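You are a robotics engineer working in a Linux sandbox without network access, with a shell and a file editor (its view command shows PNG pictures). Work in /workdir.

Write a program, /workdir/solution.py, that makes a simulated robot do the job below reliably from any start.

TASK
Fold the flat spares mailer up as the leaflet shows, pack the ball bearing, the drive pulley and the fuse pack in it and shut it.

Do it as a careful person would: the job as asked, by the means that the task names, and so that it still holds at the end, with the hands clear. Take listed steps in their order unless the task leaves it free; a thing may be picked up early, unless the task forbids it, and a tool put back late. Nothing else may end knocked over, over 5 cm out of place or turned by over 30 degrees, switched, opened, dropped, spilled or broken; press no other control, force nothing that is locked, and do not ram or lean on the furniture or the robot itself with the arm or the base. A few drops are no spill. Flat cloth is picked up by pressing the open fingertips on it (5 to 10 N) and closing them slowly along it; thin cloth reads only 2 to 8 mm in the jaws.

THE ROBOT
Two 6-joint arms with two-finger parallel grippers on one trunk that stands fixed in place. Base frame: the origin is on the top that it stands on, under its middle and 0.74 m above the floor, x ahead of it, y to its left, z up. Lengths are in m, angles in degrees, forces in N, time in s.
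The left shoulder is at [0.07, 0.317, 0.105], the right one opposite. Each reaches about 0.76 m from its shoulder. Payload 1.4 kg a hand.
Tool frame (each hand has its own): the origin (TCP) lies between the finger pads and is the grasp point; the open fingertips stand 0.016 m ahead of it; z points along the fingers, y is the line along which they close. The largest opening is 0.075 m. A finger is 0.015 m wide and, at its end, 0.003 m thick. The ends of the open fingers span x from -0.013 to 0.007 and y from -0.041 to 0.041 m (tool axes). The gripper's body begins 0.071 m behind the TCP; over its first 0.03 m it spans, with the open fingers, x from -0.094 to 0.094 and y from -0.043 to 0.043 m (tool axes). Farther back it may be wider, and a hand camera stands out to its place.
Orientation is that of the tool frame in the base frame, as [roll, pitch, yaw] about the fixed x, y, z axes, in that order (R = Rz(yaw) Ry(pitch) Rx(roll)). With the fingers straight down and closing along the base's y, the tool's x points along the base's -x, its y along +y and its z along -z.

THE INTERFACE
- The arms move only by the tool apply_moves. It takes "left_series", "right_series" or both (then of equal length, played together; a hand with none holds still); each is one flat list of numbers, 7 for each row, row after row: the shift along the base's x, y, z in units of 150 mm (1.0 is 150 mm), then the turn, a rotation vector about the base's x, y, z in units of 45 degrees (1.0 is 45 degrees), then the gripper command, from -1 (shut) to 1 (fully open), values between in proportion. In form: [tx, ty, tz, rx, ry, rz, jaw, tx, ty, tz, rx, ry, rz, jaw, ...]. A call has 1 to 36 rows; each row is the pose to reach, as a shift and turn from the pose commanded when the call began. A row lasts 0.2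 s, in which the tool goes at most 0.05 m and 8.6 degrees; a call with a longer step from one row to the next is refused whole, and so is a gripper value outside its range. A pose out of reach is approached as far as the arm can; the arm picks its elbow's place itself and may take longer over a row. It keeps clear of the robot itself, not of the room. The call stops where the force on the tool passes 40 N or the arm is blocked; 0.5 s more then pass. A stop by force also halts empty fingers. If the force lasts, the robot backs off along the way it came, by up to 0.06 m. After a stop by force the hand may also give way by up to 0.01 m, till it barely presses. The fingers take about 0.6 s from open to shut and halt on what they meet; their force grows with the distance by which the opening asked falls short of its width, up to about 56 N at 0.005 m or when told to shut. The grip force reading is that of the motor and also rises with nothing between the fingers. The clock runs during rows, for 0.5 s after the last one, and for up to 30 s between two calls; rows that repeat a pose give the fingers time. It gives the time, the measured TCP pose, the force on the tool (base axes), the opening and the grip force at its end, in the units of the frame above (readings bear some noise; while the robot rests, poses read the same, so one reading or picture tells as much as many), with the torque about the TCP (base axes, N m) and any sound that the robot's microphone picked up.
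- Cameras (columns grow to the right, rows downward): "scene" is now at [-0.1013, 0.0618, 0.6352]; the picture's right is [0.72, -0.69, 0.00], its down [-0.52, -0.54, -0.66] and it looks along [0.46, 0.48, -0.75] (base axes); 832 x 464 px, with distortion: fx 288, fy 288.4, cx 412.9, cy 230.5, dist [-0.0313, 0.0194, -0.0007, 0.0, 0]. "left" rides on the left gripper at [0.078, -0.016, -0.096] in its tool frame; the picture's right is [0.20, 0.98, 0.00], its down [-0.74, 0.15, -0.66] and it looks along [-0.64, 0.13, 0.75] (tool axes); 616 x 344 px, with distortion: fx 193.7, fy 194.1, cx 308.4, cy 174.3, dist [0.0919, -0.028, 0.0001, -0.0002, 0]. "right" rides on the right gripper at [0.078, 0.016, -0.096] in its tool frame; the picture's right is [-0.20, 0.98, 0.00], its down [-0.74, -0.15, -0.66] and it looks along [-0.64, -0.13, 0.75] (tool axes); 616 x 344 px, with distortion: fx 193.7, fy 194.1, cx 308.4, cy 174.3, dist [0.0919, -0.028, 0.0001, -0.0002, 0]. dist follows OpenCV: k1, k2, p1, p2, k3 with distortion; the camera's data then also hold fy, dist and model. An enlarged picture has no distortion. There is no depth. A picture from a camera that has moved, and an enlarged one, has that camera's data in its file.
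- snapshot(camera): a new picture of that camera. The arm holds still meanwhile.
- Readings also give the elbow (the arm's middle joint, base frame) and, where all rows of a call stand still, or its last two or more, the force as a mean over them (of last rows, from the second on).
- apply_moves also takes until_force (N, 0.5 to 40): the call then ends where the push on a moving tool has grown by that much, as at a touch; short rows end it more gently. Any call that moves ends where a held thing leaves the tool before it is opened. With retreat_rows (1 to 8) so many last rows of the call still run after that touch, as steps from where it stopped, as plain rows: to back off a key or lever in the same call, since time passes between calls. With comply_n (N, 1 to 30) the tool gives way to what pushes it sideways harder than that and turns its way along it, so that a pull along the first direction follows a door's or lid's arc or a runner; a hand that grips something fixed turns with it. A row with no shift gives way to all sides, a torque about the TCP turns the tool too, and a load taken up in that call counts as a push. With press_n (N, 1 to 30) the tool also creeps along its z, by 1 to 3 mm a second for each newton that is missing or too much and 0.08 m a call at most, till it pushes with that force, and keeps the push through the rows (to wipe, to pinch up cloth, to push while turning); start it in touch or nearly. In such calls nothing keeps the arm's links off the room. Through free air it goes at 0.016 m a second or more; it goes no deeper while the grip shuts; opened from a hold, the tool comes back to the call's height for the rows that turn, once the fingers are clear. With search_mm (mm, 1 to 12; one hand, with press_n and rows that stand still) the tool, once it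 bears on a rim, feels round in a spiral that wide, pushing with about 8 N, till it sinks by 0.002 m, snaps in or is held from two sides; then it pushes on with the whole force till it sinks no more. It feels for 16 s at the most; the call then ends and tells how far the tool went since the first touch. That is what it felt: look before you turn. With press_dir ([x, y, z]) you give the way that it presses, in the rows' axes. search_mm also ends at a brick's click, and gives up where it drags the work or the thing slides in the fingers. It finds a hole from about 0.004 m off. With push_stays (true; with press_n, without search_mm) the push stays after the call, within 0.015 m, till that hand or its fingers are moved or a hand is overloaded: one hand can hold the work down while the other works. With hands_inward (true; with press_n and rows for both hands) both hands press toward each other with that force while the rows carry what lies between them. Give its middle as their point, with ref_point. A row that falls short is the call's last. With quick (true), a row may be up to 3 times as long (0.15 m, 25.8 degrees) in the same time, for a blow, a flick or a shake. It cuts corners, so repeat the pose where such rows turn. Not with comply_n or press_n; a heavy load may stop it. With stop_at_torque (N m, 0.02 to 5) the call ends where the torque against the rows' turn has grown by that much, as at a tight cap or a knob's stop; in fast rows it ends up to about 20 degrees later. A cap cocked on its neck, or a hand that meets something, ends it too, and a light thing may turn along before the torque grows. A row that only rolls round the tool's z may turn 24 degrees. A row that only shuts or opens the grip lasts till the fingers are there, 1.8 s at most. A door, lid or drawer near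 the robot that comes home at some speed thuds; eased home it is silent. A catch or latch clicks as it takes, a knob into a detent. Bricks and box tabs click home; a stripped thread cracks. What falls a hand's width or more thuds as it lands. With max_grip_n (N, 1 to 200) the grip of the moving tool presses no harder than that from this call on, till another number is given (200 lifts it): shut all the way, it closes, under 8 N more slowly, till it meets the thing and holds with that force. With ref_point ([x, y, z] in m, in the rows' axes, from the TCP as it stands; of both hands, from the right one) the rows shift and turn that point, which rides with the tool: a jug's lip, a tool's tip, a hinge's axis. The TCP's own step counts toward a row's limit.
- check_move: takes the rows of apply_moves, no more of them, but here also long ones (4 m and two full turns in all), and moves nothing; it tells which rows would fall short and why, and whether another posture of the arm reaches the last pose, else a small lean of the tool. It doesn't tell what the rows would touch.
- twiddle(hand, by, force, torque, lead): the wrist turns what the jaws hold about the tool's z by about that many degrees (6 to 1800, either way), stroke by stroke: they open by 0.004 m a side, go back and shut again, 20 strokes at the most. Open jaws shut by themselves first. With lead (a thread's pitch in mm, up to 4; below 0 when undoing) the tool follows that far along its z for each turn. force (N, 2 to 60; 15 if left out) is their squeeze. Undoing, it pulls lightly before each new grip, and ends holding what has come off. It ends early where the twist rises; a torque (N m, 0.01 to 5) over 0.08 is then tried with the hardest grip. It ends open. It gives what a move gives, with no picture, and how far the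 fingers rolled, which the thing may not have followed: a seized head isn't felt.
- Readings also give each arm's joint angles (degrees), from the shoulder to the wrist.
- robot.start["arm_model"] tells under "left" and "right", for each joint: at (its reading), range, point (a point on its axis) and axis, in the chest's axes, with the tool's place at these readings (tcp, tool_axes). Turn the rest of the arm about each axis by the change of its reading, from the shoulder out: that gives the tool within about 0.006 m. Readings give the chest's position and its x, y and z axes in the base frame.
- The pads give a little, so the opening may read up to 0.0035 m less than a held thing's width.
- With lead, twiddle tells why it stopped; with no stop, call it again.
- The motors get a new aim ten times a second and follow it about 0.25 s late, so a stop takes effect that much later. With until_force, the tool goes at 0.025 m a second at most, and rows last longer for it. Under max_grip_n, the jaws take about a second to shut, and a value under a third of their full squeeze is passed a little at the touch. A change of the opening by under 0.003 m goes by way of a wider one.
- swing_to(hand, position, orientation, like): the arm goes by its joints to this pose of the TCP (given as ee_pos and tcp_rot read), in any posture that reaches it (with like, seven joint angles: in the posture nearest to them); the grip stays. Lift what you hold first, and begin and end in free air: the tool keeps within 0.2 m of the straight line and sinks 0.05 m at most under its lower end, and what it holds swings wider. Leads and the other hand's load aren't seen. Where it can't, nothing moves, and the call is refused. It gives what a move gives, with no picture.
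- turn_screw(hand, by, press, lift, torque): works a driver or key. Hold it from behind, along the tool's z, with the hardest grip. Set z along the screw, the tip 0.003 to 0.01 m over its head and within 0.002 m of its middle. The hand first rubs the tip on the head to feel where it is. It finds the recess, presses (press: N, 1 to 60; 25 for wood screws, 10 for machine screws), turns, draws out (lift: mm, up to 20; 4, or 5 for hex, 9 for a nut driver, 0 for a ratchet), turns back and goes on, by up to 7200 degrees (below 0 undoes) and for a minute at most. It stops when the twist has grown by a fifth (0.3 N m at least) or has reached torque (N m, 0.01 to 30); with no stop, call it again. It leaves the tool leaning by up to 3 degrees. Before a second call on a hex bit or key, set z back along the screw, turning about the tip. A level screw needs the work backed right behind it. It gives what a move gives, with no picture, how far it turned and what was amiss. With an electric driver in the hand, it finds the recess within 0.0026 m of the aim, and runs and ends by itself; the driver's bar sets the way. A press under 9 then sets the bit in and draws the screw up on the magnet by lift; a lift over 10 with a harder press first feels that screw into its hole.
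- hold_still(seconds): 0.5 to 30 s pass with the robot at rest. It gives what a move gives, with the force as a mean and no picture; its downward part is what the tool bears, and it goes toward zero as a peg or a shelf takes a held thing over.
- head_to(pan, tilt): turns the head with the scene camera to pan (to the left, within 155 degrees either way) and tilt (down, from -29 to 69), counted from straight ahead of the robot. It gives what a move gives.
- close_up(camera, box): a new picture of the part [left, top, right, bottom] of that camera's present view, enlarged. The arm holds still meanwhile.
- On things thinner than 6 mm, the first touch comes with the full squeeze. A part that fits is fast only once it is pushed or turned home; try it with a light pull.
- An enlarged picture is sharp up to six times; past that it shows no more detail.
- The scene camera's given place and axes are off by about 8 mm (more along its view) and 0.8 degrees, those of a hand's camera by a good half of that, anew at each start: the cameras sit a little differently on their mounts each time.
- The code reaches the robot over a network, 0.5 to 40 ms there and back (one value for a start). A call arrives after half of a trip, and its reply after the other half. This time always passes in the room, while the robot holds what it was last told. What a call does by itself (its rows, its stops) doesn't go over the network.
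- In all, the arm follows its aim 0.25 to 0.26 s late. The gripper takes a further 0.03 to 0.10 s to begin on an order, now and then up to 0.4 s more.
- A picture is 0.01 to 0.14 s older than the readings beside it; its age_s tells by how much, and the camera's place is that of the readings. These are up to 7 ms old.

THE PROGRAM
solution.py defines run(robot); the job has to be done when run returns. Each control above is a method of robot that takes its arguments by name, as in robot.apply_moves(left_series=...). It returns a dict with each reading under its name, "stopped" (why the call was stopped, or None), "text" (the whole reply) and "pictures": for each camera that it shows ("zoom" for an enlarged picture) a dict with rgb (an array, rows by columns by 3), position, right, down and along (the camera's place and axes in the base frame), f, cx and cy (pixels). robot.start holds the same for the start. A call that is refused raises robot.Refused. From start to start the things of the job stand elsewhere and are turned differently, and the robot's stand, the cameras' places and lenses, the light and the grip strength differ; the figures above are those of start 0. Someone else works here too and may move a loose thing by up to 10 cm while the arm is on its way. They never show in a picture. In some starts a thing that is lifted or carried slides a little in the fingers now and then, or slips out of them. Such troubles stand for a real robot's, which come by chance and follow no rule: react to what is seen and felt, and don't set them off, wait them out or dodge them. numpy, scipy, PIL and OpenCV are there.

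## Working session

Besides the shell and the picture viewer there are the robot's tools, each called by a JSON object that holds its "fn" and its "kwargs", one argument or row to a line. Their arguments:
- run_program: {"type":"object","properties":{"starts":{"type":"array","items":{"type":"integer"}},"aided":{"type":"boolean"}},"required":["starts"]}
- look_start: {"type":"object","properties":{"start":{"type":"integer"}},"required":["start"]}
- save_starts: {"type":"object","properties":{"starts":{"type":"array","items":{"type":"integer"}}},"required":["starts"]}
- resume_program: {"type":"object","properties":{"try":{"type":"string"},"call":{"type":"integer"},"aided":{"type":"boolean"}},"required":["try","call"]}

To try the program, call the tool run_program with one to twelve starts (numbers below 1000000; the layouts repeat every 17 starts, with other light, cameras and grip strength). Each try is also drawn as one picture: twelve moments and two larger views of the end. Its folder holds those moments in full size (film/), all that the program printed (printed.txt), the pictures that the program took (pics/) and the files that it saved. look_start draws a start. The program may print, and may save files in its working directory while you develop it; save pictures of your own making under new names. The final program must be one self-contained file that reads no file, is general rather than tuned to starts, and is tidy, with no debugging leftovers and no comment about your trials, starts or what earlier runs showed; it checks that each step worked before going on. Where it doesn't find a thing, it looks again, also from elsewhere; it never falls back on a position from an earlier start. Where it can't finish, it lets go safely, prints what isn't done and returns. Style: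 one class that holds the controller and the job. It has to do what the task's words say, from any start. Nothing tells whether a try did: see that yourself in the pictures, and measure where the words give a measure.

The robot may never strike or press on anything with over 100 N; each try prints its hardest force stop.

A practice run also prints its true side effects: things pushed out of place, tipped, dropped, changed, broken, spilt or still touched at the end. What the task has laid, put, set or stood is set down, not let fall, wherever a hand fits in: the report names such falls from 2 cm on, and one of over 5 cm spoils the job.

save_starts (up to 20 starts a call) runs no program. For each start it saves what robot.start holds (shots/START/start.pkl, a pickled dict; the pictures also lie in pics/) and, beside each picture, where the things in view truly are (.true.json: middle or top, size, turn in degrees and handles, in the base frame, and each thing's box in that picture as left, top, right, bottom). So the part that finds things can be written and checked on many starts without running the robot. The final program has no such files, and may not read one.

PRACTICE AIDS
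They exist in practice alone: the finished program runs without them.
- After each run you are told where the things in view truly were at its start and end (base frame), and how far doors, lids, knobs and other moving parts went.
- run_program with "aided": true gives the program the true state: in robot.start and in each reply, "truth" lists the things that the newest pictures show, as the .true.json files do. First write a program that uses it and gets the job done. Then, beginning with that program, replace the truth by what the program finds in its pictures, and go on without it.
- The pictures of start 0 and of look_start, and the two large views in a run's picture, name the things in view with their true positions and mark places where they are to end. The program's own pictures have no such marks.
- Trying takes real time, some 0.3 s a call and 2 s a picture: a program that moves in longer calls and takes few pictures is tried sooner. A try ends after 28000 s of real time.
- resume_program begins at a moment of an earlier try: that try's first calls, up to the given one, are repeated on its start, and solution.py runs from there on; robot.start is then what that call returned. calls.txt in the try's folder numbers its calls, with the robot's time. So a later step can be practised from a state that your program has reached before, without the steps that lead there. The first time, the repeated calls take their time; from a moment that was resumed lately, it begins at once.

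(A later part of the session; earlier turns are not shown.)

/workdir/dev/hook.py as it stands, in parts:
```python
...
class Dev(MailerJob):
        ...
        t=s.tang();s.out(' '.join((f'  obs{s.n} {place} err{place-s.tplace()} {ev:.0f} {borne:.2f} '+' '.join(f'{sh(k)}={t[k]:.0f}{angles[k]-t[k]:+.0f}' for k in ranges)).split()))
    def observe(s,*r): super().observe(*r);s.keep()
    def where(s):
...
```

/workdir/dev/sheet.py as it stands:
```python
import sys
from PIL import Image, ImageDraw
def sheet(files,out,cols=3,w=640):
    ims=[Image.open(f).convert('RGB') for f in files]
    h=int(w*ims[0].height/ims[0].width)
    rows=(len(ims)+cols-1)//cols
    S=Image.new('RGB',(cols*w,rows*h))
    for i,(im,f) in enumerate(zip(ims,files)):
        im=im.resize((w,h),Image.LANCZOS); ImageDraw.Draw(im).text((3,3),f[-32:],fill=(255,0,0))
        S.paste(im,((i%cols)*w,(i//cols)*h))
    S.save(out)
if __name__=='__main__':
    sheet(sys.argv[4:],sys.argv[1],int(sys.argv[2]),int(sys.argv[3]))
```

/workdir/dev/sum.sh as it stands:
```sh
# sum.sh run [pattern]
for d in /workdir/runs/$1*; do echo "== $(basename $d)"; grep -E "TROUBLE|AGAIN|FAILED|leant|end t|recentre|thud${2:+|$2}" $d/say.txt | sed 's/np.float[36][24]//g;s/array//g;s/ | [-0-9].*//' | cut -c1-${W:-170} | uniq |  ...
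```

{"fn": "run_program", "kwargs": {
  "starts": [17,18,19,20,23,24,27,28],
  "aided": true
}}

```text
start 17: the program ran to its end; ended at 1411 s after 588 calls; force stops 0; side effects: none; picture: runs/078_start17/film.png
truly, at the start (base frame, m): flat spares mailer middle [0.2, 0.208, 0.002], turned 95.0 degrees; ball bearing middle [0.303, 0.433, 0.009], turned 164.0 degrees; flat spares mailer inside top [0.198, 0.208, 0.003], turned 95.0 degrees; drive pulley middle [0.269, 0.004, 0.009], turned 158.0 degrees; fuse pack middle [0.357, 0.532, 0.009], turned -174.0 degrees; leaflet middle [-0.041, 0.591, 0.133], turned 78.0 degrees; flat spares mailer right side middle [0.19, 0.323, 0.002], turned to 0.0 degrees (shut 90.0, open 0.0); flat spares mailer right back ear middle [0.098, 0.315, 0.002], turned to 0.0 degrees (shut 90.0, open 0.0); flat spares mailer right front ear middle [0.284, 0.331, 0.002], turned to -0.0 degrees (shut 90.0, open 0.0); flat spares mailer right lid wing middle [0.007, 0.297, 0.002], turned to 0.0 degrees (shut 90.0, open 0.0); flat spares mailer back wall middle [0.107, 0.2, 0.002], turned to -0.0 degrees (shut 90.0, open 0.0); flat spares mailer front wall middle [0.293, 0.216, 0.002], turned to -0.0 degrees (shut 90.0, open 0.0); flat spares mailer wall top middle [0.32, 0.218, 0.002], turned to -0.0 degrees (shut 90.0, open 0.0); flat spares mailer inner wall middle [0.347, 0.221, 0.002], turned to -0.0 degrees (shut 90.0, open 0.0); flat spares mailer lid middle [0.019, 0.192, 0.002], turned to -0.0 degrees (shut 90.0, open 0.0); flat spares mailer left front ear middle [0.304, 0.101, 0.002], turned to -0.0 degrees (shut 90.0, open 0.0)
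truly, at the end (base frame, m): flat spares mailer middle [0.272, 0.07, 0.002], turned -90.0 degrees; ball bearing middle [0.256, 0.108, 0.012], turned 145.0 degrees; flat spares mailer inside top [0.274, 0.07, 0.003], turned -90.0 degrees; drive pulley middle [0.26, 0.029, 0.012], turned 139.0 degrees; fuse pack middle [0.308, 0.074, 0.012], turned 90.0 degrees; flat spares mailer left side middle [0.273, 0.161, 0.026], turned to 91.6 degrees (shut 90.0, open 0.0); flat spares mailer left lid wing middle [0.37, 0.158, 0.106], turned to 86.5 degrees (shut 90.0, open 0.0); flat spares mailer left back ear middle [0.339, 0.134, 0.025], turned to 89.5 degrees (shut 90.0, open 0.0); flat spares mailer wall top middle [0.206, 0.071, 0.05], turned to 88.2 degrees (shut 90.0, open 0.0); flat spares mailer inner wall middle [0.21, 0.071, 0.026], turned to 90.9 degrees (shut 90.0, open 0.0); flat spares mailer front wall middle [0.203, 0.071, 0.026], turned to 89.4 degrees (shut 90.0, open 0.0); flat spares mailer lid flap middle [0.38, 0.07, 0.169], turned to 80.6 degrees (shut 90.0, open 0.0); flat spares mailer lid middle [0.386, 0.07, 0.1], turned to 32.5 degrees (shut 90.0, open 0.0); flat spares mailer back wall middle [0.358, 0.07, 0.019], turned to 46.8 degrees (shut 90.0, open 0.0); flat spares mailer right side middle [0.272, -0.021, 0.026], turned to 89.1 degrees (shut 90.0, open 0.0); flat spares mailer right lid wing middle [0.369, -0.018, 0.106], turned to 87.6 degrees (shut 90.0, open 0.0)
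truly, parts that move: flat spares mailer right side turns from 90 (shut) to 0 (open) degrees: 0 at the start, 0 to 151.8 on the way, 89.1 at the end; flat spares mailer right back ear turns from 90 (shut) to 0 (open) degrees: 0 at the start, -48.7 to 155.6 on the way, 89.6 at the end; flat spares mailer right front ear turns from 90 (shut) to 0 (open) degrees: -0 at the start, -48.7 to 158.6 on the way, 89.6 at the end; flat spares mailer right lid wing turns from 90 (shut) to 0 (open) degrees: 0 at the start, 0 to 147.5 on the way, 87.6 at the end; flat spares mailer back wall turns from 90 (shut) to 0 (open) degrees: -0 at the start, -0.9 to 85.2 on the way, 46.8 at the end; flat spares mailer front wall turns from 90 (shut) to 0 (open) degrees: -0 at the start, -0 to 90.7 on the way, 89.4 at the end; flat spares mailer wall top turns from 90 (shut) to 0 (open) degrees: -0 at the start, -0.3 to 90.5 on the way, 88.2 at the end; flat spares mailer inner wall turns from 90 (shut) to 0 (open) degrees: -0 at the start, -0 to 138.8 on the way, 90.9 at the end
again 297 latch
again 502 shut
again 530 shut
again 558 shut
Stopped: the lid does not stay shut. Not done: shutting the lid.

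start 18: the program ran to its end; ended at 758 s after 360 calls; force stops 3, the hardest at 40 N; side effects: none; picture: runs/078_start18/film.png
truly, at the start (base frame, m): flat spares mailer middle [0.145, -0.132, 0.002], turned 98.0 degrees; ball bearing middle [0.367, 0.086, 0.009], turned -63.0 degrees; flat spares mailer inside top [0.143, -0.132, 0.003], turned 98.0 degrees; drive pulley middle [0.378, -0.23, 0.009], turned -45.0 degrees; fuse pack middle [0.344, 0.182, 0.009], turned -97.0 degrees; flat spares mailer left front ear middle [0.255, -0.233, 0.002], turned to -0.0 degrees (shut 90.0, open 0.0); flat spares mailer inner wall middle [0.291, -0.111, 0.002], turned to -0.0 degrees (shut 90.0, open 0.0); flat spares mailer wall top middle [0.264, -0.115, 0.002], turned to -0.0 degrees (shut 90.0, open 0.0); flat spares mailer front wall middle [0.237, -0.119, 0.002], turned to -0.0 degrees (shut 90.0, open 0.0); flat spares mailer left side middle [0.161, -0.246, 0.002], turned to 0.0 degrees (shut 90.0, open 0.0); flat spares mailer left back ear middle [0.069, -0.259, 0.002], turned to 0.0 degrees (shut 90.0, open 0.0); flat spares mailer right front ear middle [0.223, -0.004, 0.002], turned to -0.0 degrees (shut 90.0, open 0.0); flat spares mailer back wall middle [0.052, -0.145, 0.002], turned to -0.0 degrees (shut 90.0, open 0.0); flat spares mailer right side middle [0.129, -0.017, 0.002], turned to 0.0 degrees (shut 90.0, open 0.0); flat spares mailer left lid wing middle [-0.023, -0.261, 0.002], turned to 0.0 degrees (shut 90.0, open 0.0)
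truly, at the end (base frame, m): flat spares mailer middle [0.278, 0.032, 0.002], turned -91.0 degrees; ball bearing middle [0.243, 0.397, 0.009], turned -42.0 degrees; flat spares mailer inside top [0.28, 0.032, 0.003], turned -91.0 degrees; drive pulley middle [0.361, -0.4, 0.009], turned -88.0 degrees; fuse pack middle [0.359, 0.399, 0.009], turned 20.0 degrees; flat spares mailer left side middle [0.28, 0.125, 0.026], turned to 86.3 degrees (shut 90.0, open 0.0); flat spares mailer left front ear middle [0.215, 0.097, 0.027], turned to 93.2 degrees (shut 90.0, open 0.0); flat spares mailer left back ear middle [0.344, 0.096, 0.027], turned to 93.0 degrees (shut 90.0, open 0.0); flat spares mailer right side middle [0.276, -0.062, 0.026], turned to 84.4 degrees (shut 90.0, open 0.0); flat spares mailer left lid wing middle [0.464, 0.133, 0.002], turned to 0.5 degrees (shut 90.0, open 0.0); flat spares mailer right front ear middle [0.212, -0.032, 0.028], turned to 92.6 degrees (shut 90.0, open 0.0); flat spares mailer right back ear middle [0.341, -0.037, 0.028], turned to 92.8 degrees (shut 90.0, open 0.0); flat spares mailer front wall middle [0.185, 0.034, 0.002], turned to 0.9 degrees (shut 90.0, open 0.0); flat spares mailer wall top middle [0.157, 0.034, 0.002], turned to 0.9 degrees (shut 90.0, open 0.0); flat spares mailer back wall middle [0.371, 0.03, 0.002], turned to -0.0 degrees (shut 90.0, open 0.0); flat spares mailer inner wall middle [0.13, 0.035, 0.003], turned to 0.7 degrees (shut 90.0, open 0.0)
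truly, parts that move: flat spares mailer left front ear turns from 90 (shut) to 0 (open) degrees: -0 at the start, -31.3 to 157.1 on the way, 93.2 at the end; flat spares mailer inner wall turns from 90 (shut) to 0 (open) degrees: -0 at the start, -0 to 0.7 on the way, 0.7 at the end; flat spares mailer wall top turns from 90 (shut) to 0 (open) degrees: -0 at the start, -0.1 to 0.9 on the way, 0.9 at the end; flat spares mailer front wall turns from 90 (shut) to 0 (open) degrees: -0 at the start, -0 to 1.7 on the way, 0.9 at the end; flat spares mailer left side turns from 90 (shut) to 0 (open) degrees: 0 at the start, 0 to 147.4 on the way, 86.3 at the end; flat spares mailer left back ear turns from 90 (shut) to 0 (open) degrees: 0 at the start, -31.3 to 156.6 on the way, 93 at the end; flat spares mailer right front ear turns from 90 (shut) to 0 (open) degrees: -0 at the start, -72.1 to 156.3 on the way, 92.6 at the end; flat spares mailer back wall turns from 90 (shut) to 0 (open) degrees: -0 at the start, -1 to 1.2 on the way, -0 at the end
A step was cut short: stopped in row 6 (right hand): the force on the tool passed its limit at 40 N (the readings are from after the stop); the commanded pose is now the measured one
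again 334 ['front', 'inner']
A step was cut short: stopped in row 5 (right hand): the force on the tool passed its limit at 40 N (the readings are from after the stop); the commanded pose is now the measured one
again 346 ['front', 'inner']
A step was cut short: stopped in row 6 (right hand): the force on the tool passed its limit at 40 N (the readings are from after the stop); the commanded pose is now the measured one
Stopped: the front does not stay folded. Not done: the front wall, the back wall and the flap, the wings, packing the parts, shutting the lid.

start 19: the program ran to its end; ended at 1473 s after 640 calls; force stops 1, the hardest at 40 N; side effects: none; picture: runs/078_start19/film.png
truly, at the start (base frame, m): flat spares mailer middle [0.254, 0.2, 0.002], turned 94.0 degrees; ball bearing middle [0.405, 0.453, 0.009], turned 162.0 degrees; flat spares mailer inside top [0.252, 0.199, 0.003], turned 94.0 degrees; drive pulley middle [0.432, -0.058, 0.009], turned 132.0 degrees; fuse pack middle [0.292, 0.459, 0.009], turned -107.0 degrees; leaflet middle [0.094, 0.65, 0.133], turned 77.0 degrees; flat spares mailer right side middle [0.245, 0.315, 0.002], turned to 0.0 degrees (shut 90.0, open 0.0); flat spares mailer right back ear middle [0.153, 0.308, 0.002], turned to 0.0 degrees (shut 90.0, open 0.0); flat spares mailer right front ear middle [0.34, 0.322, 0.002], turned to -0.0 degrees (shut 90.0, open 0.0); flat spares mailer right lid wing middle [0.062, 0.291, 0.002], turned to 0.0 degrees (shut 90.0, open 0.0); flat spares mailer left front ear middle [0.357, 0.091, 0.002], turned to -0.0 degrees (shut 90.0, open 0.0); flat spares mailer left side middle [0.262, 0.084, 0.002], turned to 0.0 degrees (shut 90.0, open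 0.0); flat spares mailer back wall middle [0.161, 0.193, 0.002], turned to -0.0 degrees (shut 90.0, open 0.0)
truly, at the end (base frame, m): flat spares mailer middle [0.282, 0.033, 0.002], turned -87.0 degrees; ball bearing middle [0.265, 0.073, 0.012], turned 145.0 degrees; flat spares mailer inside top [0.284, 0.033, 0.003], turned -87.0 degrees; drive pulley middle [0.273, -0.009, 0.012], turned 96.0 degrees; fuse pack middle [0.316, 0.037, 0.012], turned 94.0 degrees; flat spares mailer left side middle [0.277, 0.124, 0.026], turned to 91.0 degrees (shut 90.0, open 0.0); flat spares mailer left lid wing middle [0.283, 0.121, 0.028], turned to 88.0 degrees (shut 90.0, open 0.0); flat spares mailer left back ear middle [0.345, 0.1, 0.025], turned to 89.5 degrees (shut 90.0, open 0.0); flat spares mailer left front ear middle [0.213, 0.091, 0.025], turned to 89.6 degrees (shut 90.0, open 0.0); flat spares mailer right side middle [0.287, -0.058, 0.026], turned to 91.5 degrees (shut 90.0, open 0.0); flat spares mailer right lid wing middle [0.292, -0.054, 0.028], turned to 88.1 degrees (shut 90.0, open 0.0); flat spares mailer lid middle [0.289, 0.033, 0.046], turned to 95.4 degrees (shut 90.0, open 0.0); flat spares mailer wall top middle [0.216, 0.03, 0.05], turned to 87.6 degrees (shut 90.0, open 0.0); flat spares mailer inner wall middle [0.22, 0.03, 0.026], turned to 91.5 degrees (shut 90.0, open 0.0); flat spares mailer lid flap middle [0.225, 0.03, 0.023], turned to 84.3 degrees (shut 90.0, open 0.0); flat spares mailer front wall middle [0.213, 0.029, 0.026], turned to 89.4 degrees (shut 90.0, open 0.0)
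truly, parts that move: flat spares mailer right side turns from 90 (shut) to 0 (open) degrees: 0 at the start, -0.1 to 146.7 on the way, 91.5 at the end; flat spares mailer right back ear turns from 90 (shut) to 0 (open) degrees: 0 at the start, -27.9 to 156.6 on the way, 89.4 at the end; flat spares mailer right front ear turns from 90 (shut) to 0 (open) degrees: -0 at the start, -27.9 to 157.7 on the way, 89.6 at the end; flat spares mailer right lid wing turns from 90 (shut) to 0 (open) degrees: 0 at the start, 0 to 145.7 on the way, 88.1 at the end; flat spares mailer left front ear turns from 90 (shut) to 0 (open) degrees: -0 at the start, -24.8 to 157.9 on the way, 89.6 at the end; flat spares mailer left side turns from 90 (shut) to 0 (open) degrees: 0 at the start, 0 to 145 on the way, 91 at the end; flat spares mailer back wall turns from 90 (shut) to 0 (open) degrees: -0 at the start, -1 to 87.6 on the way, 87.5 at the end; flat spares mailer left back ear turns from 90 (shut) to 0 (open) degrees: 0 at the start, -24.8 to 156.1 on the way, 89.5 at the end
A step was cut short: stopped in row 3 (left hand): the force on the tool passed its limit at 40 N (the readings are from after the stop); the commanded pose is now the measured one
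again 243 ['right side']
again 350 latch
again 562 shut
again 590 shut
again 614 shut
Stopped: the lid does not stay shut. Not done: shutting the lid.

start 20: the program ran to its end; ended at 210 s after 162 calls; force stops 0; side effects: none; picture: runs/078_start20/film.png
truly, at the start (base frame, m): flat spares mailer middle [0.251, -0.016, 0.002], turned 106.0 degrees; ball bearing middle [0.285, 0.24, 0.009], turned 78.0 degrees; flat spares mailer inside top [0.25, -0.017, 0.003], turned 106.0 degrees; drive pulley middle [0.282, -0.204, 0.009], turned -61.0 degrees; fuse pack middle [0.197, 0.356, 0.009], turned -122.0 degrees; flat spares mailer right front ear middle [0.31, 0.121, 0.002], turned to -0.0 degrees (shut 90.0, open 0.0); flat spares mailer left front ear middle [0.375, -0.101, 0.002], turned to -0.0 degrees (shut 90.0, open 0.0); flat spares mailer left side middle [0.283, -0.127, 0.002], turned to 0.0 degrees (shut 90.0, open 0.0); flat spares mailer left back ear middle [0.194, -0.153, 0.002], turned to 0.0 degrees (shut 90.0, open 0.0); flat spares mailer right side middle [0.219, 0.095, 0.002], turned to 0.0 degrees (shut 90.0, open 0.0); flat spares mailer inner wall middle [0.393, 0.025, 0.002], turned to -0.0 degrees (shut 90.0, open 0.0); flat spares mailer wall top middle [0.367, 0.017, 0.002], turned to -0.0 degrees (shut 90.0, open 0.0); flat spares mailer front wall middle [0.341, 0.01, 0.002], turned to -0.0 degrees (shut 90.0, open 0.0); flat spares mailer left lid wing middle [0.104, -0.168, 0.002], turned to 0.0 degrees (shut 90.0, open 0.0); flat spares mailer back wall middle [0.162, -0.042, 0.002], turned to -0.0 degrees (shut 90.0, open 0.0); flat spares mailer right back ear middle [0.13, 0.069, 0.002],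 turned to 0.0 degrees (shut 90.0, open 0.0)
truly, at the end (base frame, m): flat spares mailer middle [0.386, 0.039, 0.002], turned 107.0 degrees; ball bearing middle [0.312, 0.408, 0.009], turned 122.0 degrees; flat spares mailer inside top [0.384, 0.039, 0.003], turned 107.0 degrees; drive pulley middle [0.311, -0.397, 0.009], turned -100.0 degrees; fuse pack middle [0.197, 0.356, 0.009], turned -122.0 degrees; flat spares mailer left lid wing middle [0.24, -0.115, 0.002], turned to 0.0 degrees (shut 90.0, open 0.0); flat spares mailer right back ear middle [0.263, 0.123, 0.002], turned to 0.2 degrees (shut 90.0, open 0.0); flat spares mailer right side middle [0.352, 0.15, 0.002], turned to 0.0 degrees (shut 90.0, open 0.0); flat spares mailer left back ear middle [0.331, -0.098, 0.002], turned to 0.1 degrees (shut 90.0, open 0.0); flat spares mailer right lid wing middle [0.179, 0.086, 0.002], turned to 0.1 degrees (shut 90.0, open 0.0); flat spares mailer right front ear middle [0.443, 0.177, 0.002], turned to 0.2 degrees (shut 90.0, open 0.0); flat spares mailer left side middle [0.419, -0.071, 0.002], turned to -0.0 degrees (shut 90.0, open 0.0); flat spares mailer lid flap middle [0.132, -0.038, 0.002], turned to 0.0 degrees (shut 90.0, open 0.0); flat spares mailer lid middle [0.212, -0.014, 0.002], turned to -0.0 degrees (shut 90.0, open 0.0); flat spares mailer back wall middle [0.297, 0.012, 0.002], turned to -0.0 degrees (shut 90.0, open 0.0); flat spares mailer front wall middle [0.475, 0.066, 0.001], turned to -0.2 degrees (shut 90.0, open 0.0)
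truly, parts that move: flat spares mailer right front ear turns from 90 (shut) to 0 (open) degrees: -0 at the start, -0 to 0.2 on the way, 0.2 at the end; flat spares mailer left front ear turns from 90 (shut) to 0 (open) degrees: -0 at the start, -0 to 0.2 on the way, 0.2 at the end; flat spares mailer left side turns from 90 (shut) to 0 (open) degrees: 0 at the start, 0 to 0 on the way, -0 at the end; flat spares mailer left back ear turns from 90 (shut) to 0 (open) degrees: 0 at the start, 0 to 0.1 on the way, 0.1 at the end; flat spares mailer right side turns from 90 (shut) to 0 (open) degrees: 0 at the start, 0 to 0 on the way, 0 at the end; flat spares mailer inner wall turns from 90 (shut) to 0 (open) degrees: -0 at the start, -0 to -0 on the way, -0 at the end; flat spares mailer wall top turns from 90 (shut) to 0 (open) degrees: -0 at the start, -0 to -0 on the way, -0 at the end; flat spares mailer front wall turns from 90 (shut) to 0 (open) degrees: -0 at the start, -0.2 to -0 on the way, -0.2 at the end
Stopped: the blank would not come to the work spot. Not done: laying out the blank, the sides, the ears, the front wall, the back wall and the flap, the wings, packing the parts, shutting the lid.

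start 23: the program ran to its end; ended at 1480 s after 634 calls; force stops 0; side effects: none; picture: runs/078_start23/film.png
truly, at the start (base frame, m): flat spares mailer middle [0.229, -0.296, 0.002], turned 169.0 degrees; ball bearing middle [0.02, -0.149, 0.009], turned 140.0 degrees; flat spares mailer inside top [0.228, -0.298, 0.003], turned 169.0 degrees; drive pulley middle [0.343, -0.527, 0.009], turned 26.0 degrees; fuse pack middle [0.253, -0.021, 0.009], turned -166.0 degrees; flat spares mailer left side middle [0.342, -0.318, 0.002], turned to 0.0 degrees (shut 90.0, open 0.0); flat spares mailer left front ear middle [0.36, -0.225, 0.002], turned to -0.0 degrees (shut 90.0, open 0.0); flat spares mailer left back ear middle [0.324, -0.409, 0.002], turned to 0.0 degrees (shut 90.0, open 0.0); flat spares mailer front wall middle [0.247, -0.204, 0.002], turned to -0.0 degrees (shut 90.0, open 0.0); flat spares mailer wall top middle [0.252, -0.178, 0.002], turned to -0.0 degrees (shut 90.0, open 0.0); flat spares mailer inner wall middle [0.257, -0.151, 0.002], turned to 0.0 degrees (shut 90.0, open 0.0); flat spares mailer back wall middle [0.211, -0.388, 0.002], turned to -0.0 degrees (shut 90.0, open 0.0); flat spares mailer left lid wing middle [0.297, -0.497, 0.002], turned to 0.0 degrees (shut 90.0, open 0.0); flat spares mailer lid middle [0.194, -0.474, 0.002], turned to -0.0 degrees (shut 90.0, open 0.0); flat spares mailer right side middle [0.115, -0.274, 0.002], turned to 0.0 degrees (shut 90.0, open 0.0); flat spares mailer right front ear middle [0.134, -0.181, 0.002], turned to -0.0 degrees (shut 90.0, open 0.0)
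truly, at the end (base frame, m): flat spares mailer middle [0.225, 0.055, 0.002], turned -94.0 degrees; ball bearing middle [0.224, 0.091, 0.012], turned 100.0 degrees; flat spares mailer inside top [0.227, 0.055, 0.003], turned -94.0 degrees; drive pulley middle [0.215, 0.017, 0.012], turned 64.0 degrees; fuse pack middle [0.265, 0.058, 0.012], turned -93.0 degrees; flat spares mailer left lid wing middle [0.34, 0.135, 0.104], turned to 85.1 degrees (shut 90.0, open 0.0); flat spares mailer left side middle [0.232, 0.146, 0.026], turned to 91.4 degrees (shut 90.0, open 0.0); flat spares mailer left back ear middle [0.295, 0.114, 0.025], turned to 90.9 degrees (shut 90.0, open 0.0); flat spares mailer left front ear middle [0.164, 0.121, 0.025], turned to 89.6 degrees (shut 90.0, open 0.0); flat spares mailer lid middle [0.349, 0.046, 0.095], turned to 28.5 degrees (shut 90.0, open 0.0); flat spares mailer lid flap middle [0.352, 0.046, 0.164], turned to 82.4 degrees (shut 90.0, open 0.0); flat spares mailer right lid wing middle [0.327, -0.041, 0.104], turned to 86.7 degrees (shut 90.0, open 0.0); flat spares mailer back wall middle [0.312, 0.049, 0.018], turned to 43.0 degrees (shut 90.0, open 0.0); flat spares mailer wall top middle [0.159, 0.06, 0.05], turned to 86.8 degrees (shut 90.0, open 0.0); flat spares mailer inner wall middle [0.163, 0.06, 0.026], turned to 92.3 degrees (shut 90.0, open 0.0); flat spares mailer front wall middle [0.156, 0.06, 0.026], turned to 89.4 degrees (shut 90.0, open 0.0)
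truly, parts that move: flat spares mailer left side turns from 90 (shut) to 0 (open) degrees: 0 at the start, 0 to 148.2 on the way, 91.4 at the end; flat spares mailer left front ear turns from 90 (shut) to 0 (open) degrees: -0 at the start, -34.7 to 159 on the way, 89.6 at the end; flat spares mailer left back ear turns from 90 (shut) to 0 (open) degrees: 0 at the start, -34.7 to 154.6 on the way, 90.9 at the end; flat spares mailer front wall turns from 90 (shut) to 0 (open) degrees: -0 at the start, -0 to 90.7 on the way, 89.4 at the end; flat spares mailer wall top turns from 90 (shut) to 0 (open) degrees: -0 at the start, -0.1 to 89.3 on the way, 86.8 at the end; flat spares mailer inner wall turns from 90 (shut) to 0 (open) degrees: 0 at the start, 0 to 139 on the way, 92.3 at the end; flat spares mailer back wall turns from 90 (shut) to 0 (open) degrees: -0 at the start, -0.9 to 82 on the way, 43 at the end; flat spares mailer left lid wing turns from 90 (shut) to 0 (open) degrees: 0 at the start, -0.2 to 147.8 on the way, 85.1 at the end
again 329 latch
again 548 shut
A step was cut short: a hand fell short of its path
again 584 shut
again 617 shut
A step was cut short: a hand fell short of its path
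Stopped: the lid does not stay shut. Not done: shutting the lid.

start 24: the program ran to its end; ended at 1229 s after 530 calls; force stops 0; side effects: none; picture: runs/078_start24/film.png
truly, at the start (base frame, m): flat spares mailer middle [0.305, 0.336, 0.002], turned 90.0 degrees; ball bearing middle [0.342, 0.722, 0.009], turned 133.0 degrees; flat spares mailer inside top [0.303, 0.336, 0.003], turned 90.0 degrees; drive pulley middle [0.376, 0.011, 0.009], turned -78.0 degrees; fuse pack middle [0.233, 0.538, 0.009], turned 0.0 degrees; flat spares mailer front wall middle [0.398, 0.335, 0.002], turned to -0.0 degrees (shut 90.0, open 0.0); flat spares mailer wall top middle [0.425, 0.335, 0.002], turned to -0.0 degrees (shut 90.0, open 0.0); flat spares mailer inner wall middle [0.452, 0.335, 0.002], turned to -0.0 degrees (shut 90.0, open 0.0); flat spares mailer left front ear middle [0.399, 0.219, 0.002], turned to -0.0 degrees (shut 90.0, open 0.0); flat spares mailer left side middle [0.304, 0.22, 0.002], turned to 0.0 degrees (shut 90.0, open 0.0); flat spares mailer right front ear middle [0.4, 0.45, 0.002], turned to -0.0 degrees (shut 90.0, open 0.0); flat spares mailer right side middle [0.306, 0.451, 0.002], turned to 0.0 degrees (shut 90.0, open 0.0); flat spares mailer back wall middle [0.211, 0.336, 0.002], turned to -0.0 degrees (shut 90.0, open 0.0); flat spares mailer left back ear middle [0.211, 0.221, 0.002], turned to 0.0 degrees (shut 90.0, open 0.0); flat spares mailer lid middle [0.123, 0.337, 0.002], turned to -0.0 degrees (shut 90.0, open 0.0); flat spares mailer left lid wing middle [0.12, 0.232, 0.002], turned to 0.0 degrees (shut 90.0, open 0.0)
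truly, at the end (base frame, m): flat spares mailer middle [0.271, 0.019, 0.002], turned -97.0 degrees; ball bearing middle [0.26, 0.063, 0.012], turned 67.0 degrees; flat spares mailer inside top [0.272, 0.019, 0.003], turned -97.0 degrees; drive pulley middle [0.255, -0.015, 0.012], turned -44.0 degrees; fuse pack middle [0.307, 0.016, 0.012], turned -97.0 degrees; flat spares mailer left side middle [0.282, 0.109, 0.026], turned to 91.6 degrees (shut 90.0, open 0.0); flat spares mailer left lid wing middle [0.287, 0.105, 0.028], turned to 88.1 degrees (shut 90.0, open 0.0); flat spares mailer left front ear middle [0.213, 0.088, 0.025], turned to 89.6 degrees (shut 90.0, open 0.0); flat spares mailer right side middle [0.259, -0.071, 0.026], turned to 91.6 degrees (shut 90.0, open 0.0); flat spares mailer right lid wing middle [0.264, -0.069, 0.028], turned to 88.1 degrees (shut 90.0, open 0.0); flat spares mailer left back ear middle [0.344, 0.074, 0.025], turned to 89.5 degrees (shut 90.0, open 0.0); flat spares mailer right back ear middle [0.328, -0.053, 0.025], turned to 89.5 degrees (shut 90.0, open 0.0); flat spares mailer wall top middle [0.205, 0.027, 0.05], turned to 82.8 degrees (shut 90.0, open 0.0); flat spares mailer lid middle [0.278, 0.018, 0.046], turned to 95.4 degrees (shut 90.0, open 0.0); flat spares mailer inner wall middle [0.209, 0.027, 0.027], turned to 96.2 degrees (shut 90.0, open 0.0); flat spares mailer front wall middle [0.202, 0.028, 0.026], turned to 89.5 degrees (shut 90.0, open 0.0)
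truly, parts that move: flat spares mailer front wall turns from 90 (shut) to 0 (open) degrees: -0 at the start, -0.1 to 90.7 on the way, 89.5 at the end; flat spares mailer wall top turns from 90 (shut) to 0 (open) degrees: -0 at the start, -0 to 85.3 on the way, 82.8 at the end; flat spares mailer inner wall turns from 90 (shut) to 0 (open) degrees: -0 at the start, -0 to 138.5 on the way, 96.2 at the end; flat spares mailer left front ear turns from 90 (shut) to 0 (open) degrees: -0 at the start, -41.4 to 157.5 on the way, 89.6 at the end; flat spares mailer left side turns from 90 (shut) to 0 (open) degrees: 0 at the start, 0 to 149.8 on the way, 91.6 at the end; flat spares mailer right front ear turns from 90 (shut) to 0 (open) degrees: -0 at the start, -47.8 to 157.8 on the way, 89.6 at the end; flat spares mailer right side turns from 90 (shut) to 0 (open) degrees: 0 at the start, 0 to 151.5 on the way, 91.6 at the end; flat spares mailer back wall turns from 90 (shut) to 0 (open) degrees: -0 at the start, -0.9 to 87.7 on the way, 87.5 at the end
again 452 shut
again 480 shut
again 504 shut
Stopped: the lid does not stay shut. Not done: shutting the lid.

start 27: the program ran to its end; ended at 1208 s after 502 calls; force stops 0; side effects: none; picture: runs/078_start27/film.png
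truly, at the start (base frame, m): flat spares mailer middle [0.318, 0.157, 0.002], turned 172.0 degrees; ball bearing middle [0.511, 0.312, 0.009], turned -86.0 degrees; flat spares mailer inside top [0.317, 0.155, 0.003], turned 172.0 degrees; drive pulley middle [0.076, -0.081, 0.009], turned -47.0 degrees; fuse pack middle [0.422, 0.434, 0.009], turned -170.0 degrees; flat spares mailer inner wall middle [0.339, 0.303, 0.002], turned to 0.0 degrees (shut 90.0, open 0.0); flat spares mailer wall top middle [0.335, 0.277, 0.002], turned to -0.0 degrees (shut 90.0, open 0.0); flat spares mailer left front ear middle [0.446, 0.234, 0.002], turned to -0.0 degrees (shut 90.0, open 0.0); flat spares mailer front wall middle [0.331, 0.249, 0.002], turned to -0.0 degrees (shut 90.0, open 0.0); flat spares mailer left side middle [0.432, 0.14, 0.002], turned to 0.0 degrees (shut 90.0, open 0.0); flat spares mailer right front ear middle [0.217, 0.268, 0.002], turned to -0.0 degrees (shut 90.0, open 0.0); flat spares mailer lid flap middle [0.279, -0.105, 0.002], turned to 0.0 degrees (shut 90.0, open 0.0); flat spares mailer right side middle [0.203, 0.174, 0.002], turned to 0.0 degrees (shut 90.0, open 0.0); flat spares mailer left back ear middle [0.418, 0.049, 0.002], turned to 0.0 degrees (shut 90.0, open 0.0); flat spares mailer back wall middle [0.304, 0.065, 0.002], turned to -0.0 degrees (shut 90.0, open 0.0); flat spares mailer left lid wing middle [0.395, -0.04, 0.002], turned to 0.0 degrees (shut 90.0, open 0.0)
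truly, at the end (base frame, m): flat spares mailer middle [0.279, 0.019, 0.002], turned -88.0 degrees; ball bearing middle [0.259, 0.06, 0.012], turned -84.0 degrees; flat spares mailer inside top [0.281, 0.019, 0.003], turned -88.0 degrees; drive pulley middle [0.266, -0.019, 0.012], turned -66.0 degrees; fuse pack middle [0.315, 0.023, 0.012], turned 94.0 degrees; flat spares mailer left side middle [0.276, 0.11, 0.026], turned to 91.6 degrees (shut 90.0, open 0.0); flat spares mailer left lid wing middle [0.281, 0.107, 0.028], turned to 88.1 degrees (shut 90.0, open 0.0); flat spares mailer right side middle [0.283, -0.071, 0.026], turned to 91.5 degrees (shut 90.0, open 0.0); flat spares mailer right lid wing middle [0.288, -0.068, 0.028], turned to 88.1 degrees (shut 90.0, open 0.0); flat spares mailer left back ear middle [0.343, 0.086, 0.025], turned to 89.5 degrees (shut 90.0, open 0.0); flat spares mailer right front ear middle [0.216, -0.045, 0.025], turned to 89.6 degrees (shut 90.0, open 0.0); flat spares mailer lid middle [0.286, 0.02, 0.046], turned to 95.3 degrees (shut 90.0, open 0.0); flat spares mailer wall top middle [0.213, 0.016, 0.05], turned to 83.4 degrees (shut 90.0, open 0.0); flat spares mailer inner wall middle [0.217, 0.017, 0.027], turned to 95.7 degrees (shut 90.0, open 0.0); flat spares mailer lid flap middle [0.222, 0.017, 0.023], turned to 84.4 degrees (shut 90.0, open 0.0); flat spares mailer front wall middle [0.21, 0.016, 0.026], turned to 89.4 degrees (shut 90.0, open 0.0)
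truly, parts that move: flat spares mailer inner wall turns from 90 (shut) to 0 (open) degrees: 0 at the start, 0 to 139.2 on the way, 95.7 at the end; flat spares mailer wall top turns from 90 (shut) to 0 (open) degrees: -0 at the start, -0 to 86.1 on the way, 83.4 at the end; flat spares mailer left front ear turns from 90 (shut) to 0 (open) degrees: -0 at the start, -32.6 to 158.3 on the way, 89.6 at the end; flat spares mailer front wall turns from 90 (shut) to 0 (open) degrees: -0 at the start, -0.1 to 90.7 on the way, 89.4 at the end; flat spares mailer left side turns from 90 (shut) to 0 (open) degrees: 0 at the start, 0 to 147.7 on the way, 91.6 at the end; flat spares mailer right front ear turns from 90 (shut) to 0 (open) degrees: -0 at the start, -59.3 to 156.9 on the way, 89.6 at the end; flat spares mailer lid flap turns from 90 (shut) to 0 (open) degrees: 0 at the start, -3.9 to 137.4 on the way, 84.4 at the end; flat spares mailer right side turns from 90 (shut) to 0 (open) degrees: 0 at the start, 0 to 154.8 on the way, 91.5 at the end
again 427 shut
again 452 shut
again 476 shut
Stopped: the lid does not stay shut. Not done: shutting the lid.

start 28: the program ran to its end; ended at 1018 s after 411 calls; force stops 0; side effects: none; picture: runs/078_start28/film.png
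truly, at the start (base frame, m): flat spares mailer middle [0.339, 0.046, 0.002], turned 49.0 degrees; ball bearing middle [0.626, 0.148, 0.009], turned -39.0 degrees; flat spares mailer inside top [0.337, 0.047, 0.003], turned 49.0 degrees; drive pulley middle [0.221, -0.181, 0.009], turned -166.0 degrees; fuse pack middle [0.43, 0.354, 0.009], turned -70.0 degrees; flat spares mailer right back ear middle [0.343, 0.194, 0.002], turned to 0.0 degrees (shut 90.0, open 0.0); flat spares mailer right lid wing middle [0.267, 0.246, 0.002], turned to 0.0 degrees (shut 90.0, open 0.0); flat spares mailer right side middle [0.414, 0.134, 0.002], turned to 0.0 degrees (shut 90.0, open 0.0); flat spares mailer left front ear middle [0.336, -0.103, 0.002], turned to -0.0 degrees (shut 90.0, open 0.0); flat spares mailer back wall middle [0.268, 0.107, 0.002], turned to -0.0 degrees (shut 90.0, open 0.0); flat spares mailer lid middle [0.201, 0.164, 0.002], turned to -0.0 degrees (shut 90.0, open 0.0); flat spares mailer right front ear middle [0.486, 0.072, 0.002], turned to -0.0 degrees (shut 90.0, open 0.0); flat spares mailer inner wall middle [0.451, -0.05, 0.002], turned to -0.0 degrees (shut 90.0, open 0.0); flat spares mailer wall top middle [0.43, -0.032, 0.002], turned to -0.0 degrees (shut 90.0, open 0.0); flat spares mailer lid flap middle [0.137, 0.218, 0.002], turned to 0.0 degrees (shut 90.0, open 0.0); flat spares mailer front wall middle [0.409, -0.015, 0.002], turned to -0.0 degrees (shut 90.0, open 0.0)
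truly, at the end (base frame, m): flat spares mailer middle [0.152, -0.143, 0.002], turned -73.0 degrees; ball bearing middle [0.262, 0.051, 0.009], turned -19.0 degrees; flat spares mailer inside top [0.153, -0.142, 0.003], turned -73.0 degrees; drive pulley middle [0.042, -0.15, 0.009], turned 179.0 degrees; fuse pack middle [0.43, 0.354, 0.009], turned -70.0 degrees; flat spares mailer right side middle [0.178, -0.231, 0.026], turned to 89.2 degrees (shut 90.0, open 0.0); flat spares mailer right lid wing middle [0.326, -0.182, 0.079], turned to 87.4 degrees (shut 90.0, open 0.0); flat spares mailer right back ear middle [0.232, -0.186, 0.026], turned to 92.0 degrees (shut 90.0, open 0.0); flat spares mailer back wall middle [0.237, -0.117, 0.015], turned to 33.1 degrees (shut 90.0, open 0.0); flat spares mailer wall top middle [0.088, -0.162, 0.05], turned to 88.3 degrees (shut 90.0, open 0.0); flat spares mailer lid middle [0.308, -0.096, 0.063], turned to -0.3 degrees (shut 90.0, open 0.0); flat spares mailer front wall middle [0.085, -0.163, 0.026], turned to 89.4 degrees (shut 90.0, open 0.0); flat spares mailer lid flap middle [0.352, -0.083, 0.115], turned to 81.1 degrees (shut 90.0, open 0.0); flat spares mailer left back ear middle [0.195, -0.062, 0.026], turned to 91.9 degrees (shut 90.0, open 0.0); flat spares mailer left side middle [0.125, -0.055, 0.026], turned to 89.5 degrees (shut 90.0, open 0.0); flat spares mailer left lid wing middle [0.276, -0.014, 0.079], turned to 86.9 degrees (shut 90.0, open 0.0)
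truly, parts that move: flat spares mailer right back ear turns from 90 (shut) to 0 (open) degrees: 0 at the start, -59.3 to 156.4 on the way, 92 at the end; flat spares mailer right lid wing turns from 90 (shut) to 0 (open) degrees: 0 at the start, 0 to 147.3 on the way, 87.4 at the end; flat spares mailer right side turns from 90 (shut) to 0 (open) degrees: 0 at the start, 0 to 154.9 on the way, 89.2 at the end; flat spares mailer left front ear turns from 90 (shut) to 0 (open) degrees: -0 at the start, -37.8 to 158.1 on the way, 89.6 at the end; flat spares mailer back wall turns from 90 (shut) to 0 (open) degrees: -0 at the start, -0.9 to 85.1 on the way, 33.1 at the end; flat spares mailer lid turns from 90 (shut) to 0 (open) degrees: -0 at the start, -1.4 to 12.2 on the way, -0.3 at the end; flat spares mailer right front ear turns from 90 (shut) to 0 (open) degrees: -0 at the start, -59.4 to 157.9 on the way, 89.6 at the end; flat spares mailer inner wall turns from 90 (shut) to 0 (open) degrees: -0 at the start, -0 to 138.9 on the way, 90.8 at the end
again 268 latch
Stopped: the mailer is not to be made out. Not done: packing the parts, shutting the lid.
```

```bash
cd /workdir; for s in 19 24 27; do echo == $s; grep -A6 "pressed" runs/078_start$s/say.txt | grep -E "obs|pressed" | head -8| cut -c1-150; done; ls runs/078_start24/v45*.png runs/078_start27/v42*.png
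```

```text
== 19
== 24
== 27
runs/078_start24/v452.png
runs/078_start27/v427.png
```

```bash
cd /workdir; for s in 19 24 27; do echo == $s; grep -A4 "] low" runs/078_start$s/say.txt | grep -E "obs|low" | head -8| cut -c1-130; done; python3 dev/sheet.py view/a.png 2 700 runs/078_start24/v452.png runs/078_start27/v427.png runs/078_start24/v480.png runs/078_start17/v502.png
```

```text
== 19
[556] low r:[53.9 -54.6 51.4] F[1 2 6] o75 | 274,11,2,-99,0 l=92 lf=88
obs562 [258.2 16.4 -99. ] err[2.9 0.1 0.1] 154 1.00 back=87+3 lid=92-1 flap=88-4
obs562 [258.3 16.7 -98.9] err[3. 0.4 0.1] 119 0.84 back=87-23 lid=92-2 flap=88-7
obs562 [258.2 16.3 -99. ] err[2.9 0. 0.1] 67 0.71 back=87-49 lid=92-86 flap=88-3
[586] low r:[62.3 -62.3 50.3] F[2 2 8] o74 | 280,27,2,-88,0 wt=88
obs590 [264.9 32.5 -88.4] err[ 2.8 0.2 -0. ] 147 0.99 back=87+4 lid=95-18 flap=84+7
obs590 [252.2 32.4 -88.4] err[-9.9 0. -0.1] 83 0.89 back=87-13 lid=95-22 flap=84+5
obs590 [264.8 32.3 -88.5] err[ 2.7 -0.1 -0.2] 71 0.72 back=87-30 lid=95-61 flap=84+1
== 24
[446] low r:[46.7 -49.7 58.4] F[0 2 9] o75 | 274,13,2,-96,0 lf=46
obs452 [263.4 16.5 -95.9] err[ 2.3 0.1 -0. ] 112 0.96 back=50+40 lid=49+41 flap=68+26
obs452 [262.7 7.1 -95.8] err[ 1.6 -9.3 0.1] 114 0.93 back=50-6 lid=49+18 flap=68+14
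obs452 [263.5 16.2 -95.9] err[ 2.3 -0.2 -0.1] 184 0.98 back=50+1 lid=49-7 flap=68-15
[474] low r:[57.4 -56.7 49.4] F[2 2 5] o75 | 273,13,2,-97,0
obs480 [262.9 16.5 -96. ] err[ 2.5 0.2 -0.1] 170 1.00 back=87+4 lid=91-2 flap=88+7
obs480 [262.6 17.7 -96. ] err[ 2.2 1.3 -0.1] 89 0.92 back=87-37 lid=91-7 flap=88-8
obs480 [262.9 16.3 -96. ] err[ 2.5 0. -0.1] 56 0.71 back=87-31 lid=91-57 flap=88-8
== 27
[423] low r:[56.7 -55.9 50.2] F[2 1 6] o75 | 277,12,2,-89,0
obs427 [278.8 6.2 -89.9] err[ 3.2 -0. 0.4] 192 1.00 back=87+4 lid=91-2 flap=88+7
obs427 [278.8 6.1 -89.9] err[ 3.2 -0.2 0.3] 156 0.95 back=87-37 lid=91-1 flap=88-3
obs427 [278.8 6.3 -89.9] err[3.2 0.1 0.4] 84 0.74 back=87-60 lid=91-53 flap=88-3
[447] low r:[61.5 -60. 49.9] F[2 2 9] o74 | 277,14,2,-89,0
obs451 [280.3 9.4 -89.1] err[3.2 0.2 0.3] 135 1.00 back=87+4 lid=95-5 flap=84+10
obs451 [280.3 9.3 -89.1] err[3.2 0.1 0.3] 138 0.87 back=87-20 lid=95-6 flap=84-5
obs451 [280.3 9.2 -89.1] err[ 3.2 -0. 0.2] 86 0.73 back=87-57 lid=95-62 flap=84-1
```

View /workdir/view/a.png

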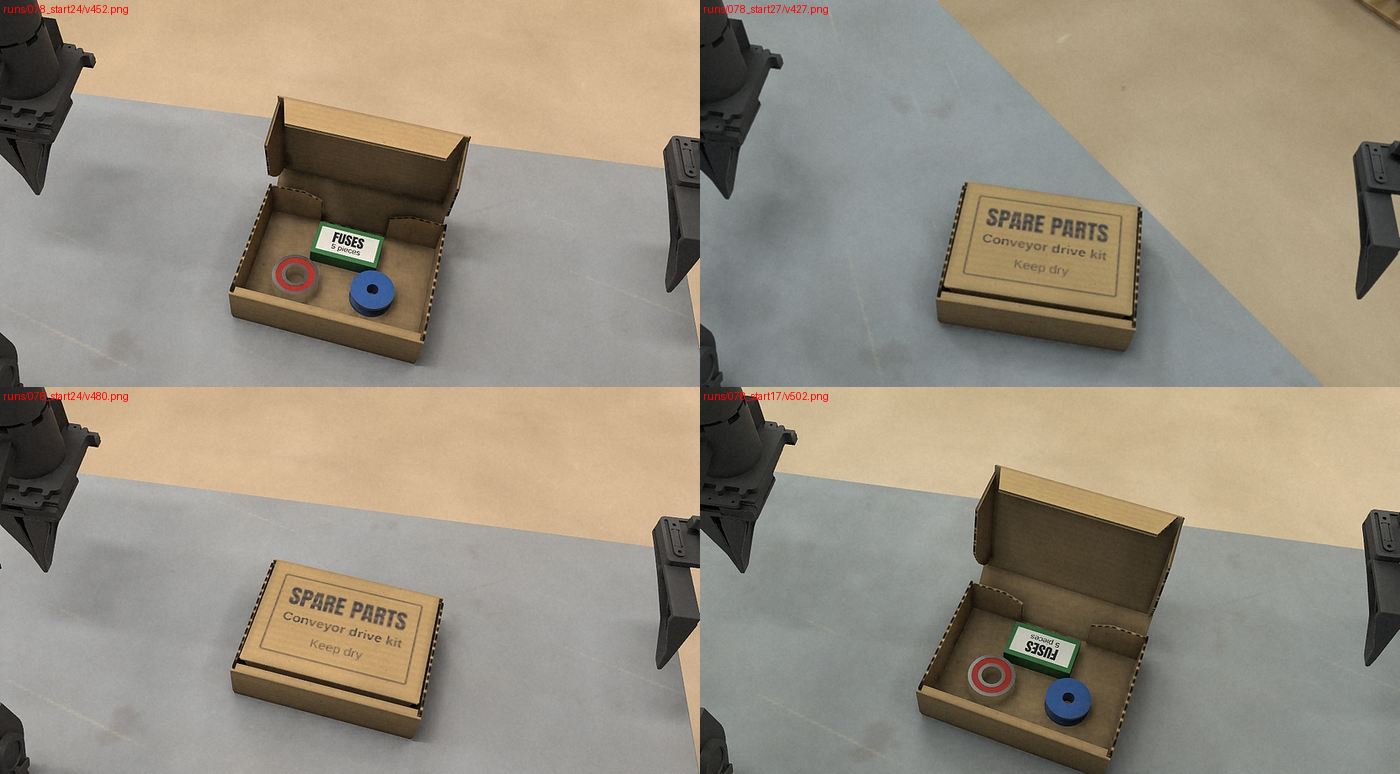

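```bash
cd /workdir; sed -i 's/def observe(s,\*r): super().observe(\*r);s.keep()/def observe(s,*r): o=super().observe(*r);s.keep();return o/' dev/hook.py; for s in 17 23 24 27 19; do echo == $s; grep -A3 "OK 7" runs/078_start$s/say.txt | sed 's/ ;[0-9]* / ; /g;s/\.[0-9]//g'| cut -c1-700; grep -B2 "OK 7" runs/078_start$s/say.txt | grep obs; done
```

```text
== 17
[475] OK 7 pack | 275,19,2,-90,0
[489] 62,170,86 F-1,8,1 45/0/80/90/89 ; 62,133,112 F0,8,1 61/2/80/90/89 ; 60,91,126 F1,6,2 78/4/80/90/89 ; 58,54,127 F-1,6,2 91/12/80/90/89 ; 58,44,124 F1,3,-5 90/19/80/90/89 ; 57,33,119 F2,4,-3 91/29/80/90/89 ; 54,21,111 F5,-2,-2 91/40/80/90/89 ; 49,-32,99 F-4,6,5 90/50/80/90/89 ; 50,-36,87 F-3,4,3 90/56/80/90/89 ; 52,-12,97 F5,-6,3 83/56/106/90/89 ; 50,-14,97 F1,3,6 90/46/106/90/89 ; | 274,18,1,-91,0 bw=90 l=46 lf=106
[497] 49,-13,95 F1,3,8 89/48/103/90/89 ; 50,-13,94 F3,3,8 89/49/103/90/89 ; 50,-6,93 F4,-3,7 80/58/102/90/89 ; 50,-4,93 F4,-4,9 78/59/101/90/89 ; 50,-18,83 F3,-2,6 84/60/86/90/89 ; 50,-14,88 F4,-4,8 82/61/86/90/89 ; 49,-15,86 F4,1,15 81/62/86/90/89 ; | 275,28,1,-92,0 bw=81 llw=87 l=62 lf=86 rbe=89
[498] low r:[37 -17 85] F[4 0 14] o75 | 276,30,1,-92,0 bw=82
obs474 [259.9 13.5 -90.1] err[ 0.7 -0.2 -0.1] 181 0.99
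== 23
[516] OK 7 pack | 276,15,2,-92,0
  >>529 stopped in row 2 (right hand): the held thing left the tool; the commanded pose is now the measured one
  >>531 stopped in row 2 (right hand): the held thing left the tool; the commanded pose is now the measured one
[532] 62,170,84 F-1,8,1 43/0/80/90/89 ; 61,137,110 F-1,7,0 58/3/80/90/89 ; 60,92,126 F1,7,2 75/4/80/90/89 ; 57,51,129 F-3,7,1 90/10/80/90/89 ; 57,42,126 F1,2,-5 90/17/80/90/89 ; 56,31,121 F1,2,-2 90/26/80/90/89 ; 53,17,110 F4,-3,-1 90/40/80/90/89 ; 50,-33,98 F-4,5,3 91/49/80/90/89 ; 50,-37,85 F-3,4,3 90/54/80/90/89 ; 48,-13,97 F4,-3,2 86/48/107/91/89 ; 47,-11,100 F1,2,6 91/39/103/91/89 ; | 275,14,1,-93,0 bw=91 ls=91 l=39 lf=103
obs515 [262. 19. -91.2] err[0.5 0.2 0. ] 167 0.99
== 24
[422] OK 7 pack | 280,11,2,-91,0
  >>436 stopped in row 2 (right hand): the held thing left the tool; the commanded pose is now the measured one
[437] 62,173,87 F-1,9,1 45/0/80/90/89 ; 61,134,111 F-0,7,1 61/3/80/90/89 ; 59,92,125 F0,7,1 78/4/80/90/89 ; 57,55,127 F-0,8,2 91/11/80/90/89 ; 56,45,124 F1,3,-4 91/19/80/90/89 ; 55,33,118 F2,4,-3 91/29/80/90/89 ; 53,20,109 F3,-2,-2 91/40/80/90/89 ; 49,-32,98 F-4,6,3 91/50/80/90/89 ; 50,-35,84 F-3,5,3 91/55/80/90/89 ; 49,-14,94 F5,-5,2 83/56/105/90/89 ; 49,-11,96 F-0,5,7 86/50/104/90/89 ; | 278,10,1,-92,0 bw=86 l=50 lf=104
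[445] 49,-14,94 F0,3,8 88/49/102/89/89 ; 49,-14,91 F1,2,9 86/52/102/89/89 ; 48,-9,91 F5,-5,7 80/59/102/89/89 ; 48,-5,92 F6,-5,8 77/59/103/89/89 ; 49,-24,79 F4,-1,2 89/59/91/89/89 ; 52,-34,64 F2,-4,0 91/79/66/89/89 ; 52,-36,58 F-0,3,9 90/84/49/89/89 ; | 274,13,2,-96,0 bw=90 llw=87 ls=89 l=84 lf=49 rbe=89 wt=83
obs421 [270.1 14.7 -90. ] err[ 2.3 -0.2 -0.2] 227 1.00
== 27
[400] OK 7 pack | 277,11,2,-90,0
[414] 72,163,89 F-1,8,2 47/0/81/90/89 ; 69,127,111 F-0,8,0 64/2/81/90/89 ; 66,85,124 F0,7,2 82/4/81/90/89 ; 61,55,126 F-2,7,2 91/12/81/90/89 ; 60,44,123 F1,3,-4 91/22/81/90/89 ; 58,32,118 F1,4,-2 91/31/81/90/89 ; 55,19,108 F5,-2,-4 91/43/81/90/89 ; 49,-34,98 F-3,5,4 91/52/81/90/89 ; 52,-37,84 F-3,4,4 91/58/81/90/89 ; 50,-27,84 F3,-5,-1 90/61/110/90/89 ; 50,-27,83 F-2,6,5 91/61/110/90/89 ; | 277,12,2,-89,0 bw=91 ls=90 l=61 lf=110
[422] 52,-33,72 F-3,4,3 90/69/102/90/89 ; 53,-36,68 F-2,4,4 90/73/98/90/89 ; 54,-38,61 F3,-3,-0 91/78/98/90/89 ; 54,-40,59 F3,-4,-0 91/81/97/90/89 ; 55,-48,57 F3,-4,-1 91/85/95/90/89 ; 58,-52,55 F2,-5,-1 91/89/92/90/89 ; 57,-52,50 F2,2,5 91/92/88/90/90 ; | 277,11,2,-89,0 iw=95 l=92 lf=88
[423] low r:[56 -55 50] F[2 1 6] o75 | 277,12,2,-89,0
obs399 [278.9 6. -90.2] err[ 2.9 -0.2 0.2] 217 1.00
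== 19
[531] OK 7 pack | 287,15,2,-92,0 bw=33
  >>545 stopped in row 2 (right hand): the held thing left the tool; the commanded pose is now the measured one
[546] 62,169,88 F-0,7,2 46/0/81/89/89 ; 63,135,112 F-1,7,1 62/2/81/89/89 ; 60,92,125 F-1,7,2 79/4/81/89/89 ; 57,56,127 F-1,7,1 90/11/81/89/89 ; 55,46,123 F1,3,-3 91/20/81/89/89 ; 54,33,117 F2,3,-3 91/32/81/89/89 ; 51,22,110 F4,-2,-3 91/41/81/89/89 ; 47,-31,99 F-5,4,4 91/51/80/89/89 ; 50,-34,85 F-3,3,5 91/57/80/89/89 ; 49,-13,95 F6,-4,2 85/55/107/89/89 ; 48,-18,89 F-4,3,4 91/54/117/89/89 ; | 284,13,2,-94,0 bw=91 l=54 lf=117
  >>550 stopped in row 2 (right hand): the held thing left the tool; the commanded pose is now the measured one
obs530 [269.7 19.6 -92.3] err[ 1.2 0.1 -0.1] 173 1.00
```

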